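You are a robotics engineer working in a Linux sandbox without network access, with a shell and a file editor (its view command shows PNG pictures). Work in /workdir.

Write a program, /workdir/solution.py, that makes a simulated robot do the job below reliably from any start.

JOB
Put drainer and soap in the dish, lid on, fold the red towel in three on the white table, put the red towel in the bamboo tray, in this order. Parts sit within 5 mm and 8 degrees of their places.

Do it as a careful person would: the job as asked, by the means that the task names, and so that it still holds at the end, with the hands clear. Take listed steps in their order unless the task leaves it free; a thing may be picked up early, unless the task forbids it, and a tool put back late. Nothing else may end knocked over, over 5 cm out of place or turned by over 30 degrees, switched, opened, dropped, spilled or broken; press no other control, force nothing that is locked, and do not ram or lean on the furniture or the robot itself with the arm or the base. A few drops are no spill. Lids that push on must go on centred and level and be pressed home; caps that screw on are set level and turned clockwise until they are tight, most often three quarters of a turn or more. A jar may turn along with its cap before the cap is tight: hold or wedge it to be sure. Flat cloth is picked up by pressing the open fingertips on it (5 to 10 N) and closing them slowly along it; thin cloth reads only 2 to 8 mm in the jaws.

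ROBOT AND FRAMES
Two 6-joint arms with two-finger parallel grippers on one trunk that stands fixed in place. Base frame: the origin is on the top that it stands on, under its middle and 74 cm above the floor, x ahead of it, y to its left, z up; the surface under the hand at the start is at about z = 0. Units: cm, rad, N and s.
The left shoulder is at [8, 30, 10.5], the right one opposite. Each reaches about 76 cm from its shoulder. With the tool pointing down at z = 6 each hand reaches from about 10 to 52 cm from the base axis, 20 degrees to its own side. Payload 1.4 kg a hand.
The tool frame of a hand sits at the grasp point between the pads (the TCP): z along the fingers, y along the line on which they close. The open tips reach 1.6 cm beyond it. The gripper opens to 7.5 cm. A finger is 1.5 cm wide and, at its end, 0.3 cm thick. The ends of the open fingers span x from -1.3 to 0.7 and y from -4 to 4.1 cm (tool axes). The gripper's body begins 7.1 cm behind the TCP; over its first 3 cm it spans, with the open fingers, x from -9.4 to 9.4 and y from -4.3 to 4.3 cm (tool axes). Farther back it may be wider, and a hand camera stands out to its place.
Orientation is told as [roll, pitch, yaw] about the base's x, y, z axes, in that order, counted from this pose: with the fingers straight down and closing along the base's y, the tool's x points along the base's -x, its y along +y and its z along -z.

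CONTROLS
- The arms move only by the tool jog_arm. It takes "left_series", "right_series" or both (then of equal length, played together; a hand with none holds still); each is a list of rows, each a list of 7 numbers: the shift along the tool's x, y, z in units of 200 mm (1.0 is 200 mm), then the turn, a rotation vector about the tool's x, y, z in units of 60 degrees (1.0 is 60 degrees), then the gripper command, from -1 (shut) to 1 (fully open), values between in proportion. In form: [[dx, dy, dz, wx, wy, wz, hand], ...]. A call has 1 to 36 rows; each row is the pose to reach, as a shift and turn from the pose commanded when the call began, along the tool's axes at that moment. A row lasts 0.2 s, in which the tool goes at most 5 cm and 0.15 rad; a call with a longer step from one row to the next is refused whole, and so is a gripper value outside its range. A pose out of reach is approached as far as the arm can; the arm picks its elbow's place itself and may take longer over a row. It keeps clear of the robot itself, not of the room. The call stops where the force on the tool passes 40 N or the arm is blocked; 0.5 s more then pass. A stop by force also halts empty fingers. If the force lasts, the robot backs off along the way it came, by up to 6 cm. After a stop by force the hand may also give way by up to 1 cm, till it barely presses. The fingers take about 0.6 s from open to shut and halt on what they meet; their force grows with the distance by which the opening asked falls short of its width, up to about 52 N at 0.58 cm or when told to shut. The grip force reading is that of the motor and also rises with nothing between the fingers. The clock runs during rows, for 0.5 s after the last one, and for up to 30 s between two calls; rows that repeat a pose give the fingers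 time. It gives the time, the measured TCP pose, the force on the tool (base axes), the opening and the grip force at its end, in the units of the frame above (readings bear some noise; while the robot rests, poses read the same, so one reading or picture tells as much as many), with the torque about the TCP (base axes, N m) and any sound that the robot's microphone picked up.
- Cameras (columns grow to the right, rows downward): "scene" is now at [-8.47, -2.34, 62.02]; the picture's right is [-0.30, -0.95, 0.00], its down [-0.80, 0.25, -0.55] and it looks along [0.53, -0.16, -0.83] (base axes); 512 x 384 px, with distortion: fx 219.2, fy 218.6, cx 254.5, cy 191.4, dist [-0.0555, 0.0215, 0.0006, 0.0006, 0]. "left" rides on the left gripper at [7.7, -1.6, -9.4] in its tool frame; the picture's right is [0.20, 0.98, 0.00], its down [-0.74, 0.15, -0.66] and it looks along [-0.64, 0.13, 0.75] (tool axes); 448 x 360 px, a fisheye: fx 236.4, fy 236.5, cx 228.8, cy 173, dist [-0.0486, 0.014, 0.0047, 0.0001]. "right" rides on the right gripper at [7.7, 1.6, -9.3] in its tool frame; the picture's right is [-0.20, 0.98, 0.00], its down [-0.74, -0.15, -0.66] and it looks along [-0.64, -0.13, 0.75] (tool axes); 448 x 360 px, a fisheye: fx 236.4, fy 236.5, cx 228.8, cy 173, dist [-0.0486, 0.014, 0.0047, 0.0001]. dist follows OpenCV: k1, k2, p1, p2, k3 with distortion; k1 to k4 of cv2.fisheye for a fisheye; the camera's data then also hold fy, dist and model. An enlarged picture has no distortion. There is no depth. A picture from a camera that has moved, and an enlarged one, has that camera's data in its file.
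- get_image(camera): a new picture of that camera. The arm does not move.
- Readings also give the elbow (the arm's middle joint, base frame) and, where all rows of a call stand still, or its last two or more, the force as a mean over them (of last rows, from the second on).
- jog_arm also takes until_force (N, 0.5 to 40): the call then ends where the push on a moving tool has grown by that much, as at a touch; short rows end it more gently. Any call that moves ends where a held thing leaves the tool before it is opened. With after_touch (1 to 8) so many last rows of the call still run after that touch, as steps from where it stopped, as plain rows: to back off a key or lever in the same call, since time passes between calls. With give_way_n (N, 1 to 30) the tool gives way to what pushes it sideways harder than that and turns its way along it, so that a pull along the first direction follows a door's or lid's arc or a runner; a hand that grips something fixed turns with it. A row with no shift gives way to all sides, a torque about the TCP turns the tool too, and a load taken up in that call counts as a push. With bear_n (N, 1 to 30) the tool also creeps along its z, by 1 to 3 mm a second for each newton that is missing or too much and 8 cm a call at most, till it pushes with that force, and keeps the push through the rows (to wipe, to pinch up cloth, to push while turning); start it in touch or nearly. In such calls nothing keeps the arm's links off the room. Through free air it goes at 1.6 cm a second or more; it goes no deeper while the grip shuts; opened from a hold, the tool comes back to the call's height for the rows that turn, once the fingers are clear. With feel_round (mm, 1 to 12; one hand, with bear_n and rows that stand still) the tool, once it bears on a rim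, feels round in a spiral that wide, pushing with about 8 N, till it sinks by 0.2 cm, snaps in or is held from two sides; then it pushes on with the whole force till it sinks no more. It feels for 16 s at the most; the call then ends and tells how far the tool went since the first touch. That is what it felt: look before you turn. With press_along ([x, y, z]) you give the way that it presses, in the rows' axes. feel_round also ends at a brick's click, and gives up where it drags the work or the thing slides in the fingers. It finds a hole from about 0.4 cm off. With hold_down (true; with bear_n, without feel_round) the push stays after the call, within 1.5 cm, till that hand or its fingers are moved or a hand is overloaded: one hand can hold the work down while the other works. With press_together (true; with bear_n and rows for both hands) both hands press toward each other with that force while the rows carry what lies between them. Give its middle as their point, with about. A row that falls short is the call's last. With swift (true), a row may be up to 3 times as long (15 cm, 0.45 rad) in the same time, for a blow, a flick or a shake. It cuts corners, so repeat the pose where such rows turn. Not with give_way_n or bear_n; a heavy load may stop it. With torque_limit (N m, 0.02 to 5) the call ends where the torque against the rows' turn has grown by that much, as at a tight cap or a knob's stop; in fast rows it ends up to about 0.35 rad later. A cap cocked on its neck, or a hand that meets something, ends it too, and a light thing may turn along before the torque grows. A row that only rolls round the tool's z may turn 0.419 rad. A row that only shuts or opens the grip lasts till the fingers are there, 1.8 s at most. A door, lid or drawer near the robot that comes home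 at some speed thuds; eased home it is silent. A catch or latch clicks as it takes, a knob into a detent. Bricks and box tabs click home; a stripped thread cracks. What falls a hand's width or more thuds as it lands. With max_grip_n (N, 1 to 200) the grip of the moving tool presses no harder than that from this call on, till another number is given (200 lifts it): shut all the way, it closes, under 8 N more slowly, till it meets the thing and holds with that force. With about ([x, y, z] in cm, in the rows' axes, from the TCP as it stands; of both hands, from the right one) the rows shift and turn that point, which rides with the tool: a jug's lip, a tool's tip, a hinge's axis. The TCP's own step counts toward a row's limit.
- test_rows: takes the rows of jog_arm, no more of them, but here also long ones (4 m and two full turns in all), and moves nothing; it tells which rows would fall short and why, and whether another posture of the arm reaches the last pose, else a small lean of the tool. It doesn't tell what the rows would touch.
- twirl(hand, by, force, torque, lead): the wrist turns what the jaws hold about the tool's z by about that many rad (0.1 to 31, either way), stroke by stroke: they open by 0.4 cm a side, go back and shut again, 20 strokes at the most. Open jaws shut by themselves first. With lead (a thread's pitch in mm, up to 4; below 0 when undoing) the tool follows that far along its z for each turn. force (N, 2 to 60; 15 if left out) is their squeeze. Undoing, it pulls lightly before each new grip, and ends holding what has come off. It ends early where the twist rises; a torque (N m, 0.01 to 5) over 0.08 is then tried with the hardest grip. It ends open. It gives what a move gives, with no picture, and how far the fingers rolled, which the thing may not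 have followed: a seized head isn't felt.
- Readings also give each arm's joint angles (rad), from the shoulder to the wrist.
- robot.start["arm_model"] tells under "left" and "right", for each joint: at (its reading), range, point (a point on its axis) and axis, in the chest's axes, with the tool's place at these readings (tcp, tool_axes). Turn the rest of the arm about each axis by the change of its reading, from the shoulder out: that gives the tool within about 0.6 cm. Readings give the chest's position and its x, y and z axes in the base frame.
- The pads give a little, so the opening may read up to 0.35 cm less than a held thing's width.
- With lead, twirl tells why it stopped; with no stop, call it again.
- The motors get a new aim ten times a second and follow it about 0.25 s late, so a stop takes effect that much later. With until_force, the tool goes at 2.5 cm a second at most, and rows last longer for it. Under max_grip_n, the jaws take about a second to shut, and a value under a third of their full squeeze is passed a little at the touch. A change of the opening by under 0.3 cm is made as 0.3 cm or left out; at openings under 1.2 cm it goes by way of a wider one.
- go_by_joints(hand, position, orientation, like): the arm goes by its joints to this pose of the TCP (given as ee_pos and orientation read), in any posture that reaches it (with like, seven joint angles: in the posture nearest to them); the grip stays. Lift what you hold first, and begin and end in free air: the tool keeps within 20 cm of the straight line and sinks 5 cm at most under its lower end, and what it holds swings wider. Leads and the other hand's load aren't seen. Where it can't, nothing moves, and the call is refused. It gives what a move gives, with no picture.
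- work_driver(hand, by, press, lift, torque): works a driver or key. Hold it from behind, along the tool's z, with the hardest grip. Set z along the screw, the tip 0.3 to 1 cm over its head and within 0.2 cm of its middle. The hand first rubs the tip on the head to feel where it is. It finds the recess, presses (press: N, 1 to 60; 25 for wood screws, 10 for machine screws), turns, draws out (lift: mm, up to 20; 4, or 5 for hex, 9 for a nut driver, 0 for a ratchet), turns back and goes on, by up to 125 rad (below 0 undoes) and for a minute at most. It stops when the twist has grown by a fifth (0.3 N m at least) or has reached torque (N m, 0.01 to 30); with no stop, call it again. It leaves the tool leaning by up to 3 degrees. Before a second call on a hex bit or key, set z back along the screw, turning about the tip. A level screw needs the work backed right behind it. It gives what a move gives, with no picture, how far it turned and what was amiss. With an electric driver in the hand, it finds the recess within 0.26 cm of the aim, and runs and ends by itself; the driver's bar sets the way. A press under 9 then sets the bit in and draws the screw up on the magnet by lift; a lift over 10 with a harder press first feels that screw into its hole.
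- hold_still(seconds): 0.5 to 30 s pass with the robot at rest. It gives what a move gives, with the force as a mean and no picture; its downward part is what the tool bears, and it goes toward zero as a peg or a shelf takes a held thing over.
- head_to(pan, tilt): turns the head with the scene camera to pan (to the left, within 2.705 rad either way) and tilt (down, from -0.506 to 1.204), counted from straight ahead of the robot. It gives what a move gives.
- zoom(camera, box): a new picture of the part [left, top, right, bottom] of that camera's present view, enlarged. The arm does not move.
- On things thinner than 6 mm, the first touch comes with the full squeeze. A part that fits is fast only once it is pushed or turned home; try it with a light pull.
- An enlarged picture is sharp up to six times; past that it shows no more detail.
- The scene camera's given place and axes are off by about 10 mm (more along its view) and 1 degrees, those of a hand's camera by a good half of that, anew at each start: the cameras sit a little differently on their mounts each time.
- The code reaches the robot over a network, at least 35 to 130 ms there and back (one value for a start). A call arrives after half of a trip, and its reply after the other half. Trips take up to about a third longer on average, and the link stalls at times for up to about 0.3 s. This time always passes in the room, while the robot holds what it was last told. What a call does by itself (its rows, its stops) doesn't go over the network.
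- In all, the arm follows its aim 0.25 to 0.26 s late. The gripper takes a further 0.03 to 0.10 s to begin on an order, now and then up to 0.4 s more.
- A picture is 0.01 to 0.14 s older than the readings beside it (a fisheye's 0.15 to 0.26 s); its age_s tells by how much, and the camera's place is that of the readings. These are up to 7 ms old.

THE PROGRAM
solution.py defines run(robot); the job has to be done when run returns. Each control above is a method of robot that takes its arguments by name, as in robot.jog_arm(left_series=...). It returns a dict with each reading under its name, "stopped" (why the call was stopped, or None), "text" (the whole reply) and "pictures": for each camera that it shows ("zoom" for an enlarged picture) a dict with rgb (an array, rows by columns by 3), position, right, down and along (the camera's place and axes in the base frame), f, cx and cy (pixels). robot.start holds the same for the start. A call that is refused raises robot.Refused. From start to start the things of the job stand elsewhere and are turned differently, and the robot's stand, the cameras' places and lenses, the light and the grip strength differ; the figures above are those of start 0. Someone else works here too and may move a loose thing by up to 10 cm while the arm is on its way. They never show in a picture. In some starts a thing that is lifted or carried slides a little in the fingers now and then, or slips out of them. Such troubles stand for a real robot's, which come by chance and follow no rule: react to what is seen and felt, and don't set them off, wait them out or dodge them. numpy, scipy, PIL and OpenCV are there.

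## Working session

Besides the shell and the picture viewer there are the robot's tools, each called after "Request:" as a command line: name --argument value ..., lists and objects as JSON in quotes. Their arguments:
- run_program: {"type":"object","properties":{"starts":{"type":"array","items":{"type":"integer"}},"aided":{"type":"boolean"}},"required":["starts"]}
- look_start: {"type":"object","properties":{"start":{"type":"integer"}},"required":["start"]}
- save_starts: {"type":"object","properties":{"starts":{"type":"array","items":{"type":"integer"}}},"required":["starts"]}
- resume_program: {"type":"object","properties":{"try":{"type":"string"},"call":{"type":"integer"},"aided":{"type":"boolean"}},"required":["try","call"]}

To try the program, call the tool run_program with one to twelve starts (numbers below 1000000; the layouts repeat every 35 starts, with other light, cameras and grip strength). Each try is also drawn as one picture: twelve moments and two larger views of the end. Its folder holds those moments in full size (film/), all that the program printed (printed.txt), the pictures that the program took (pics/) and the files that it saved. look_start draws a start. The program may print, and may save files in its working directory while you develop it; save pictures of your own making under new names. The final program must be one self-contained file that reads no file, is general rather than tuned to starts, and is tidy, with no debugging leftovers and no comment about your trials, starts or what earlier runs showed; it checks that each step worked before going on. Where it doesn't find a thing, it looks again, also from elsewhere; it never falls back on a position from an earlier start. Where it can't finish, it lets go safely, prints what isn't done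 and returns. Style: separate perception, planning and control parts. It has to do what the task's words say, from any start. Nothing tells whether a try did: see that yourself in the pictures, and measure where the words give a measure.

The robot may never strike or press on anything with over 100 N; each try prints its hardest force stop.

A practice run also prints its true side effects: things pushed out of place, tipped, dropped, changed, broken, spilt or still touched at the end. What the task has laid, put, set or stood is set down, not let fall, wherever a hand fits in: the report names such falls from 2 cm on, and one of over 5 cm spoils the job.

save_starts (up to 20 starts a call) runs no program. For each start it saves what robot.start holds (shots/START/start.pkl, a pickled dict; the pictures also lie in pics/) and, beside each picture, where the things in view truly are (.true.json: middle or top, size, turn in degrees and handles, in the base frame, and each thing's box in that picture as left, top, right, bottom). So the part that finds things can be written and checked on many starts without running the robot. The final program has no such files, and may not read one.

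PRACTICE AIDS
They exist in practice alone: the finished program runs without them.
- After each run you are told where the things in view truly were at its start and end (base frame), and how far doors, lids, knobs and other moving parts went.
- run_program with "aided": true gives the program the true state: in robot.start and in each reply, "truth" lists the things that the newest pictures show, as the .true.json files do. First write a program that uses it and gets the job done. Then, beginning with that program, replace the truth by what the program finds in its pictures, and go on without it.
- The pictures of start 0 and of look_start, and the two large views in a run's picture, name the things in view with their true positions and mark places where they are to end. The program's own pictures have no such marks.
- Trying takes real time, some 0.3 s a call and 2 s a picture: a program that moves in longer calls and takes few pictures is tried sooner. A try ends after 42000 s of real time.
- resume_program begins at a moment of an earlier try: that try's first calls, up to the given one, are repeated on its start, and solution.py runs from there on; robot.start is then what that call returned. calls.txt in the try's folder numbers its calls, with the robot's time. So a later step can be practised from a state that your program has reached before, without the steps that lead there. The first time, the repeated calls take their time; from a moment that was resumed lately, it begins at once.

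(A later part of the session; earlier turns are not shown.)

```bash
cd /workdir && wc -l dev/src/*.py && cat dev/mk.sh && ls dev dev/exp runs
```

```text
    23 dev/src/10_head.py
   249 dev/src/20_geom.py
   116 dev/src/30_control.py
   279 dev/src/40_percep.py
   185 dev/src/42_things.py
   122 dev/src/44_scene.py
   155 dev/src/45_towel.py
    90 dev/src/50_plan.py
   178 dev/src/52_plan_parts.py
   321 dev/src/54_plan_towel.py
   251 dev/src/60_job.py
   166 dev/src/62_job_towel.py
  2135 total
#!/bin/bash
cd /workdir; cat dev/src/*.py dev/spy.py $(for x in "$@"; do echo dev/exp/$x.py; done) > solution.py && python3 -m py_compile solution.py
dev:
exp
fake.py
hand_020_0.pkl
hand_020_1.pkl
hand_020_2.pkl
heaps.pkl
k0.py
lib.py
maps.py
mk.sh
replay.py
row.py
sheet.py
sheet0.png
sheet1.png
sheet2.png
sheet3.png
spy.py
src
src_022
sub.py
sum.sh
t.png
t1.py
t10.py
t11.py
t12.py
t13.py
t14.py
t15.py
t16.py
t17.py
t18.py
t19.py
t2.png
t2.py
t20.py
t21.py
t22.py
t23.py
t24.py
t25.py
t26.py
t27.py
t28.py
t29.py
t3.py
t30.py
t4.py
t5.py
t6.py
t7.py
t8.py
t9.py
tile.py
var.sh

dev/exp:
c2.py
c3.py
c4.py
cl.py
e1.py
e10.py
e11.py
e12.py
e2.py
e3.py
e4.py
e5.py
e6.py
e7.py
e8.py
e9.py
oldplan.py
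oldsteer.py
p1.py
p2.py

runs:
004_start0
005_start0
006_start0
007_start34
008_start0
008_start1
008_start10
008_start11
008_start2
008_start3
008_start4
008_start5
008_start6
008_start7
008_start8
008_start9
009_start127
009_start162
009_start197
009_start22
009_start57
009_start92
010_start22
010_start23
010_start25
010_start32
011_start127
011_start162
011_start197
011_start22
011_start57
011_start92
012_start127
012_start162
012_start197
012_start22
012_start57
012_start92
013_start127
013_start162
013_start197
013_start22
013_start57
013_start92
014_start22
015_start127
015_start162
015_start197
015_start22
015_start232
015_start267
015_start302
015_start337
015_start372
015_start407
015_start57
015_start92
016_start127
016_start162
016_start197
016_start22
016_start232
016_start267
016_start302
016_start337
016_start372
016_start407
016_start57
016_start92
017_start127
017_start162
017_start197
017_start22
017_start232
017_start267
017_start302
017_start337
017_start372
017_start407
017_start57
017_start92
018_start0
018_start1
018_start2
018_start3
018_start4
018_start5
019_start0
019_start10
019_start16
019_start2
019_start25
019_start26
019_start33
019_start34
019_start4
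019_start5
019_start6
019_start8
020_start0
020_start10
020_start11
020_start19
020_start2
020_start25
020_start33
020_start34
020_start4
020_start5
020_start6
020_start8
021_start0
021_start10
021_start2
021_start22
021_start4
021_start9
022_start122
022_start130
022_start159
022_start167
022_start195
022_start204
022_start21
022_start43
022_start5
022_start58
022_start82
022_start94
023_start122
023_start159
023_start21
023_start35
023_start37
023_start39
023_start44
023_start45
023_start5
023_start57
023_start64
023_start68
```

```bash
cd /workdir/dev/src && cat 10_head.py 20_geom.py 30_control.py
```

```text
"""Assemble the soap dish, fold the towel in three and lay it in the tray.

Lengths are in cm and angles in rad, in the robot's base frame. A pose is a pair (position, rotation matrix).
The file has five parts: geometry, control, perception, planning and the job itself.
"""
import itertools
from dataclasses import dataclass, field, replace

import cv2
import numpy as np
from scipy import ndimage
from scipy.optimize import least_squares
from scipy.spatial.transform import Rotation

HANDS = ("left", "right")
SIDE = {"left": 1.0, "right": -1.0}
UP = np.array([0.0, 0.0, 1.0])


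class Failed(Exception):
    """A step did not work out."""


# ======================================================================================================================
# Geometry and the model of the arms
# ======================================================================================================================

DOWN = np.diag([-1.0, 1.0, -1.0])
OPEN = 7.5
TIP = np.array([0.1, 0.0, 1.6])
SHOULDER_HEIGHT, SHOULDER_OUT = 10.48, 2.0
UPPER_ARM, FOREARM, WRIST, ELBOW_BEND = 26.4, 25.23, 7.4, 0.2403
WRIST_TO_TCP = np.array([4.41, 0.0, 16.63])
LIMITS = np.array([[-2.58, 3.02], [-1.536, 2.059], [0.5, 3.054], [-1.536, 1.536], [0.035, 3.107], [-2.059, 2.059]])
DEAD_BAND = np.array([0.006, 0.013, 0.010, 0.011, 0.002, 0.006])
STIFFNESS = np.array([8000.0, 8000.0, 8000.0, 1000.0, 1000.0, 1000.0])
PARKED = np.array([0.0, -0.62, 1.42, 1.0, np.pi / 2, 0.0])
LOOKOUT = np.array([0.0, 0.1, 1.25, 1.5, np.pi / 2, 0.0])
POLE_RADIUS = 2.2

# Spheres that cover an arm: link (0 base, 1 upper arm, 2 forearm, 3 wrist, 4 tool), place in its frame, radius.
ARM_SPHERES = np.array([
    [0, 0, 0, 2, 6], [0, 0, 0, 6, 5.9], [0, 1.9, 0, 9.1, 5.9], [0, 0, 7, 0, 3], [0, 1.3, -7.7, 1.1, 4.7],
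    [1, 0, 0, 5.5, 4.8], [1, 0, 0, 14, 3.6], [1, 0, 0, 21, 4.4], [1, 0, 0, 26.4, 5],
    [2, -3, -1.5, 6, 4.3], [2, -2.1, 0.5, 12, 3], [2, -2, 0.5, 17, 2.8], [2, -1.8, 0.5, 22, 2.6],
    [3, -0.6, -1, -0.4, 3.5], [3, -0.6, -1, 5.6, 3], [3, -7.4, 0, 7.2, 3.1],
    [4, -4.4, 0, -14.3, 3.2], [4, -4.4, 0, -10, 3.2], [4, -8.4, 4, -8.5, 2], [4, -8.4, -4, -8.5, 2],
    [4, -0.8, 3.3, -8.3, 1.9], [4, -0.8, -3.3, -8.3, 1.9], [4, 3.5, -0.8, -10.5, 1.3], [4, 7.9, -1.7, -10.5, 2.2]])
LINK = ARM_SPHERES[:, 0].astype(int)
RADII = ARM_SPHERES[:, 4]
OWN_BODY = np.flatnonzero((LINK == 0) | ((LINK == 1) & (ARM_SPHERES[:, 3] < 18)))
OWN_HAND = np.flatnonzero(LINK >= 3)


def turn_about(axis, angle):
    """Rotation matrices about a base axis (0, 1, 2) for an angle or an array of them."""
    angle = np.asarray(angle, float)
    first, second = (axis + 1) % 3, (axis + 2) % 3
    out = np.zeros(angle.shape + (3, 3))
    out[..., axis, axis] = 1.0
    out[..., first, first] = out[..., second, second] = np.cos(angle)
    out[..., second, first] = np.sin(angle)
    out[..., first, second] = -np.sin(angle)
    return out


def rotation_vector(rot):
    return Rotation.from_matrix(rot).as_rotvec()


def rotation_matrix(vector):
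    return Rotation.from_rotvec(vector).as_matrix()


def unit(vector):
    return np.asarray(vector, float) / np.linalg.norm(vector, axis=-1, keepdims=True)


def heading(vector):
    return np.arctan2(vector[..., 1], vector[..., 0])


def direction(angle):
    return np.stack([np.cos(angle), np.sin(angle)], -1)


def normal(vector):
    """A plane vector turned left by a right angle."""
    return np.stack([-vector[..., 1], vector[..., 0]], -1)


def wrap(angle, period=2 * np.pi):
    return (angle + period / 2) % period - period / 2


def at_height(xy, z):
    xy = np.asarray(xy, float)[..., :2]
    return np.concatenate([xy, np.broadcast_to(z, xy.shape[:-1])[..., None]], -1)


def tool_axes(yaw, tilt=0.0, toward=None):
    """The fingers down and turned by yaw, then swung up by tilt so that they point to the heading `toward`."""
    toward = yaw if toward is None else toward
    return turn_about(2, toward) @ turn_about(1, -np.asarray(tilt)) @ turn_about(2, np.asarray(yaw) - toward) @ DOWN


def standing(xy, yaw, height=0.0):
    return at_height(xy, height), turn_about(2, yaw)


def yaw_of(pose):
    return heading(pose[1][..., 0])


def placed(points, pose):
    return pose[0] + points @ pose[1].T


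def compose(outer, inner):
    return placed(inner[0], outer), outer[1] @ inner[1]


def inverted(pose):
    return -pose[0] @ pose[1], pose[1].T


def raised(pose, by):
    return pose[0] + by * UP, pose[1]


def distance(first, second):
    """How far apart two places are, seen from above."""
    return np.linalg.norm(np.asarray(first, float)[..., :2] - np.asarray(second, float)[..., :2], axis=-1)


def square_grid(centre, half, step):
    line = np.arange(-half, half + step / 2, step)
    return np.asarray(centre, float)[:2] + np.stack(np.meshgrid(line, line), -1)


def hinge(value):
    return np.maximum(value, 0)


def at_site(sites, ahead, across):
    """A point given in the axes of a site, which is a place on the table with a heading: (x, y, yaw)."""
    along = direction(sites[..., 2])
    return sites[..., :2] + np.asarray(ahead)[..., None] * along + np.asarray(across)[..., None] * normal(along)


def site_between(left, right):
    return np.append((left[:2] + right[:2]) / 2, heading(normal(right - left)))


def blend(first, second, share):
    """The pose that lies this share of the way from the first to the second."""
    turn = rotation_vector(first[1].T @ second[1])
    return first[0] + (second[0] - first[0]) * share, first[1] @ rotation_matrix(turn * share)


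def tip_of(pose):
    """The point between the fingertips."""
    return pose[0] + pose[1] @ TIP


def tcp_for(tip, rot):
    return np.asarray(tip, float) - rot @ TIP


def arm_base(hand):
    return np.array([6.0, 30.0 * SIDE[hand], 0.0])


def bearing(hand, point):
    return heading(np.asarray(point, float)[..., :2] - arm_base(hand)[:2])


def link_frames(hand, joints):
    """Origins and axes of the five links, the tool last, for one set of joint angles or an array of them."""
    q = np.moveaxis(np.asarray(joints, float), -1, 0)
    base = turn_about(2, -SIDE[hand] * q[0])
    upper = base @ turn_about(1, q[1])
    fore = base @ turn_about(1, q[1] + q[2] - ELBOW_BEND)
    wrist = base @ turn_about(1, q[1] + q[2] + q[3])
    tool = wrist @ turn_about(0, -SIDE[hand] * (q[4] - np.pi / 2)) @ turn_about(2, -SIDE[hand] * q[5])
    shoulder = arm_base(hand) + SHOULDER_HEIGHT * UP + SHOULDER_OUT * base[..., 0]
    elbow = shoulder + UPPER_ARM * upper[..., 2]
    knuckle = elbow + FOREARM * fore[..., 2]
    tcp = knuckle + WRIST * wrist[..., 2] + tool @ WRIST_TO_TCP
    origins = np.stack([np.broadcast_to(arm_base(hand), tcp.shape), shoulder, elbow, knuckle, tcp], -2)
    return origins, np.stack([base, upper, fore, wrist, tool], -3)


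def forward(hand, joints):
    origins, axes = link_frames(hand, joints)
    return origins[..., 4, :], axes[..., 4, :, :]


def inverse(hand, position, rot):
    """Joint angles (elbow up) for one pose or an array of them; NaN where the arm is too short."""
    wrist = position - rot @ WRIST_TO_TCP - arm_base(hand) - SHOULDER_HEIGHT * UP
    azimuth = heading(wrist)
    local = turn_about(2, -azimuth) @ rot
    pitch = np.arctan2(local[..., 0, 2], local[..., 2, 2]) % (2 * np.pi)
    sideways = -np.arcsin(np.clip(local[..., 1, 2], -1, 1))
    roll = np.arctan2(local[..., 1, 0], local[..., 1, 1])
    out = np.hypot(wrist[..., 0], wrist[..., 1]) - SHOULDER_OUT - WRIST * np.sin(pitch)
    up = wrist[..., 2] - WRIST * np.cos(pitch)
    cosine = (out ** 2 + up ** 2 - UPPER_ARM ** 2 - FOREARM ** 2) / (2 * UPPER_ARM * FOREARM)
    cosine = np.where(np.abs(cosine) <= 1, cosine, np.nan)
    elbow = np.arccos(cosine)
    shoulder = np.arctan2(out, up) - np.arctan2(FOREARM * np.sin(elbow), UPPER_ARM + FOREARM * cosine)
    return np.stack([-SIDE[hand] * azimuth, shoulder, elbow + ELBOW_BEND, pitch - shoulder - elbow - ELBOW_BEND,
                     np.pi / 2 - SIDE[hand] * sideways, -SIDE[hand] * roll], -1)


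def joint_room(joints):
    """How far the joints are from their nearest end; negative where the pose is out of reach."""
    return np.nan_to_num(np.minimum(joints - LIMITS[:, 0], LIMITS[:, 1] - joints).min(-1), nan=-1.0)


def leaning(hand, pose, by):
    """The pose with the fingers swung outward, away from the arm's base."""
    return pose[0], rotation_matrix(-by * at_height(normal(direction(bearing(hand, pose[0]))), 0.0)) @ pose[1]


def reaching(hand, pose, most_lean):
    """Joint angles for a pose, with the tool leaning outward as little as it has to; None if that is too much."""
    options = (inverse(hand, *leaning(hand, pose, lean)) for lean in np.arange(0, most_lean + 1e-6, 0.02))
    return next((joints for joints in options if joint_room(joints) > 0.02), None)


def within_reach(hand, pose):
    """The pose with the tool leaning outward as far as it has to."""
    joints = reaching(hand, pose, 0.6)
    return pose if joints is None else forward(hand, joints)


def pressing(hand, pose, force):
    """The command with which soft joints press the fingertips, which rest at this pose, straight down with this force."""
    joints = inverse(hand, *pose[:2])
    levers = (tip_of(forward(hand, joints + 1e-4 * np.eye(6))) - tip_of(forward(hand, joints)))[:, 2] / 1e-4
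    return (*forward(hand, np.clip(joints - force * levers / STIFFNESS, *(LIMITS.T + [[0.01], [-0.01]]))), *pose[2:])


def arm_spheres(hand, joints, opening=0.0):
    """Centres and radii of spheres that cover the arm; the last eight are the fingers, the very last two their tips."""
    origins, axes = link_frames(hand, np.nan_to_num(joints))
    half = opening / 2
    fingers = np.array([[x, side * (half + y), z, radius] for x, y, z, radius in
                        ((-2.6, 1.0, -5.5, 1.7), (-1.5, 0.7, -3.0, 1.3), (-0.7, 0.4, -0.8, 1.0), (-0.3, 0.1, 0.9, 0.7))
                        for side in (-1, 1)])
    places = np.vstack([ARM_SPHERES[:, 1:4] * [1, SIDE[hand], 1], fingers[:, :3]])
    links = np.append(LINK, [4] * len(fingers))
    centres = origins[..., links, :] + np.einsum("...kab,kb->...ka", axes[..., links, :, :], places)
    return centres, np.append(RADII, fingers[:, 3])


def sphere_gap(first, second):
    apart = np.linalg.norm(first[0][..., :, None, :] - second[0][..., None, :, :], axis=-1)
    return (apart - first[1][:, None] - second[1]).min((-1, -2))


def own_gap(spheres):
    """The least gap between an arm's hand and its own base, and between the arm and the camera pole."""
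    centres, radii = spheres
    hand = np.append(OWN_HAND, np.arange(len(RADII), len(radii)))
    to_base = sphere_gap((centres[..., hand, :], radii[hand]), (centres[..., OWN_BODY, :], radii[OWN_BODY]))
    pole = np.where(centres[..., 2] - radii < 4, 5.0, POLE_RADIUS)
    return np.minimum(to_base, (np.hypot(centres[..., 0], centres[..., 1]) - radii - pole).min(-1))


# ======================================================================================================================
# Control
# ======================================================================================================================

class Arms:
    """Moves the arms along paths of poses and keeps track of the pose and opening that each one was last told."""

    ROWS, ROW_SHIFT, ROW_TURN = 36, 4.9, 0.147
    SWING = np.array([0.7, 1, 1, 1, 1, 0.7])

    def __init__(self, robot):
        self.robot = robot
        self.reading = robot.start
        self.aim = {hand: self.pose(hand) for hand in HANDS}
        self.opening = {hand: OPEN if self.width(hand) > 1 else 0.0 for hand in HANDS}

    def pose(self, hand):
        turned = Rotation.from_euler("xyz", self.reading[f"{hand}_orientation"]).as_matrix()
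        return np.array(self.reading[f"{hand}_ee_pos"], float), turned @ DOWN

    def joints(self, hand):
        return np.delete(self.reading[f"{hand}_joint angles"], 2)

    def width(self, hand):
        return self.reading[f"{hand}_width"]

    def call(self, control, **arguments):
        reply = getattr(self.robot, control)(**arguments)
        if "left_ee_pos" in reply:
            self.reading = reply
        return reply

    def steps(self, paths, shift, turn):
        """Cuts paths of equal length into rows that both hands can play together."""
        rows = {hand: [] for hand in paths}
        last = {hand: (*self.aim[hand], self.opening[hand]) for hand in paths}
        for points in zip(*paths.values()):
            goals = {hand: (np.asarray(p[0], float), p[1], p[2] if len(p) > 2 else last[hand][2])
                     for hand, p in zip(paths, points)}
            count = max(max(np.linalg.norm(goal[0] - last[hand][0]) / shift,
                            np.linalg.norm(rotation_vector(last[hand][1].T @ goal[1])) / turn, 1)
                        for hand, goal in goals.items())
            count = int(np.ceil(count))
            for hand, goal in goals.items():
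                rows[hand] += [(*blend(last[hand], goal, (k + 1) / count), goal[2]) for k in range(count)]
            last = goals
        return rows

    def eased(self, hand, rows):
        """The rows with a start and a stop that take one swing of the hanging towel, and so don't set it swinging."""
        rows = [(*self.aim[hand], rows[0][2])] + rows
        progress = np.cumsum(np.convolve(np.ones(len(rows) - 1), self.SWING / self.SWING.sum()))
        index = np.minimum(progress.astype(int), len(rows) - 2)
        return [(*blend(rows[k], rows[k + 1], share), rows[k + 1][2]) for k, share in zip(index, progress - index)]

    def follow(self, paths, shift=ROW_SHIFT, turn=ROW_TURN, ease=False, **options):
        """Plays paths of (position, rotation[, opening]); tells whether they were played to the end."""
        rows = self.steps(paths, shift, turn)
        if ease:
            rows = {hand: self.eased(hand, series) for hand, series in rows.items()}
        for first in range(0, len(next(iter(rows.values()))), self.ROWS):
            chunk = {hand: series[first:first + self.ROWS] for hand, series in rows.items()}
            before = {hand: self.joints(hand) for hand in chunk}
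            series = {f"{hand}_series": [self.encode(hand, *row) for row in chunk[hand]] for hand in chunk}
            reply = self.call("jog_arm", **series, **options)
            cut_short = bool(reply["stopped"]) or "out of reach" in reply["text"]
            for hand in chunk:
                if not cut_short:
                    self.aim[hand], self.opening[hand] = chunk[hand][-1][:2], chunk[hand][-1][2]
                elif "on the row's line" in (reply["stopped"] or ""):
                    self.rest_on_path(hand, [(*self.aim[hand], self.opening[hand])] + chunk[hand])
                else:
                    self.opening[hand] = chunk[hand][0][2]
                    self.resync(hand, before[hand])
            if cut_short:
                return False
        return True

    def encode(self, hand, position, rot, opening):
        start, axes = self.aim[hand]
        row = [*(axes.T @ (position - start) / 20), *(rotation_vector(axes.T @ rot) / (np.pi / 3)),
               np.clip(2 * opening / OPEN - 1, -1, 1)]
        return [float(value) for value in row]

    def rest_on_path(self, hand, rows):
        """After a touch the command lies on the path, as far along as the tool got."""
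        points = [(*blend(a, b, share), b[2]) for a, b in zip(rows, rows[1:]) for share in np.linspace(0, 1, 8)]
        nearest = min(points, key=lambda point: np.linalg.norm(point[0] - self.pose(hand)[0]))
        self.aim[hand], self.opening[hand] = nearest[:2], nearest[2]

    def resync(self, hand, earlier_joints):
        """Works out the command from the readings: a joint trails it by its friction, the way that it last moved."""
        joints = self.joints(hand)
        self.aim[hand] = forward(hand, joints + DEAD_BAND * np.clip((joints - earlier_joints) / 0.01, -1, 1))

    def go(self, goals, **options):
        return self.follow({hand: [goal] for hand, goal in goals.items()}, **options)

    def shift(self, hand, by, **options):
        return self.go({hand: (self.aim[hand][0] + by, self.aim[hand][1])}, **options)

    def set_jaws(self, hands, opening, **options):
        return self.go({hand: (*self.aim[hand], opening) for hand in hands}, **options)

    def overshoot(self, hand, pose):
        """The command that brings the readings to this pose in spite of the joints' friction."""
        joints = reaching(hand, pose, 0.16)
        if joints is None:
            raise Failed(f"the {hand} hand cannot reach its aim")
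        return (*forward(hand, joints + DEAD_BAND * np.clip((joints - self.joints(hand)) / 0.004, -1, 1)), *pose[2:])

    def settle(self, goals, shift=2.0, **options):
        """A short, straight move that ends with the readings, rather than the command, at the goals."""
        return self.go({hand: self.overshoot(hand, goal) for hand, goal in goals.items()}, shift=shift, **options)
```

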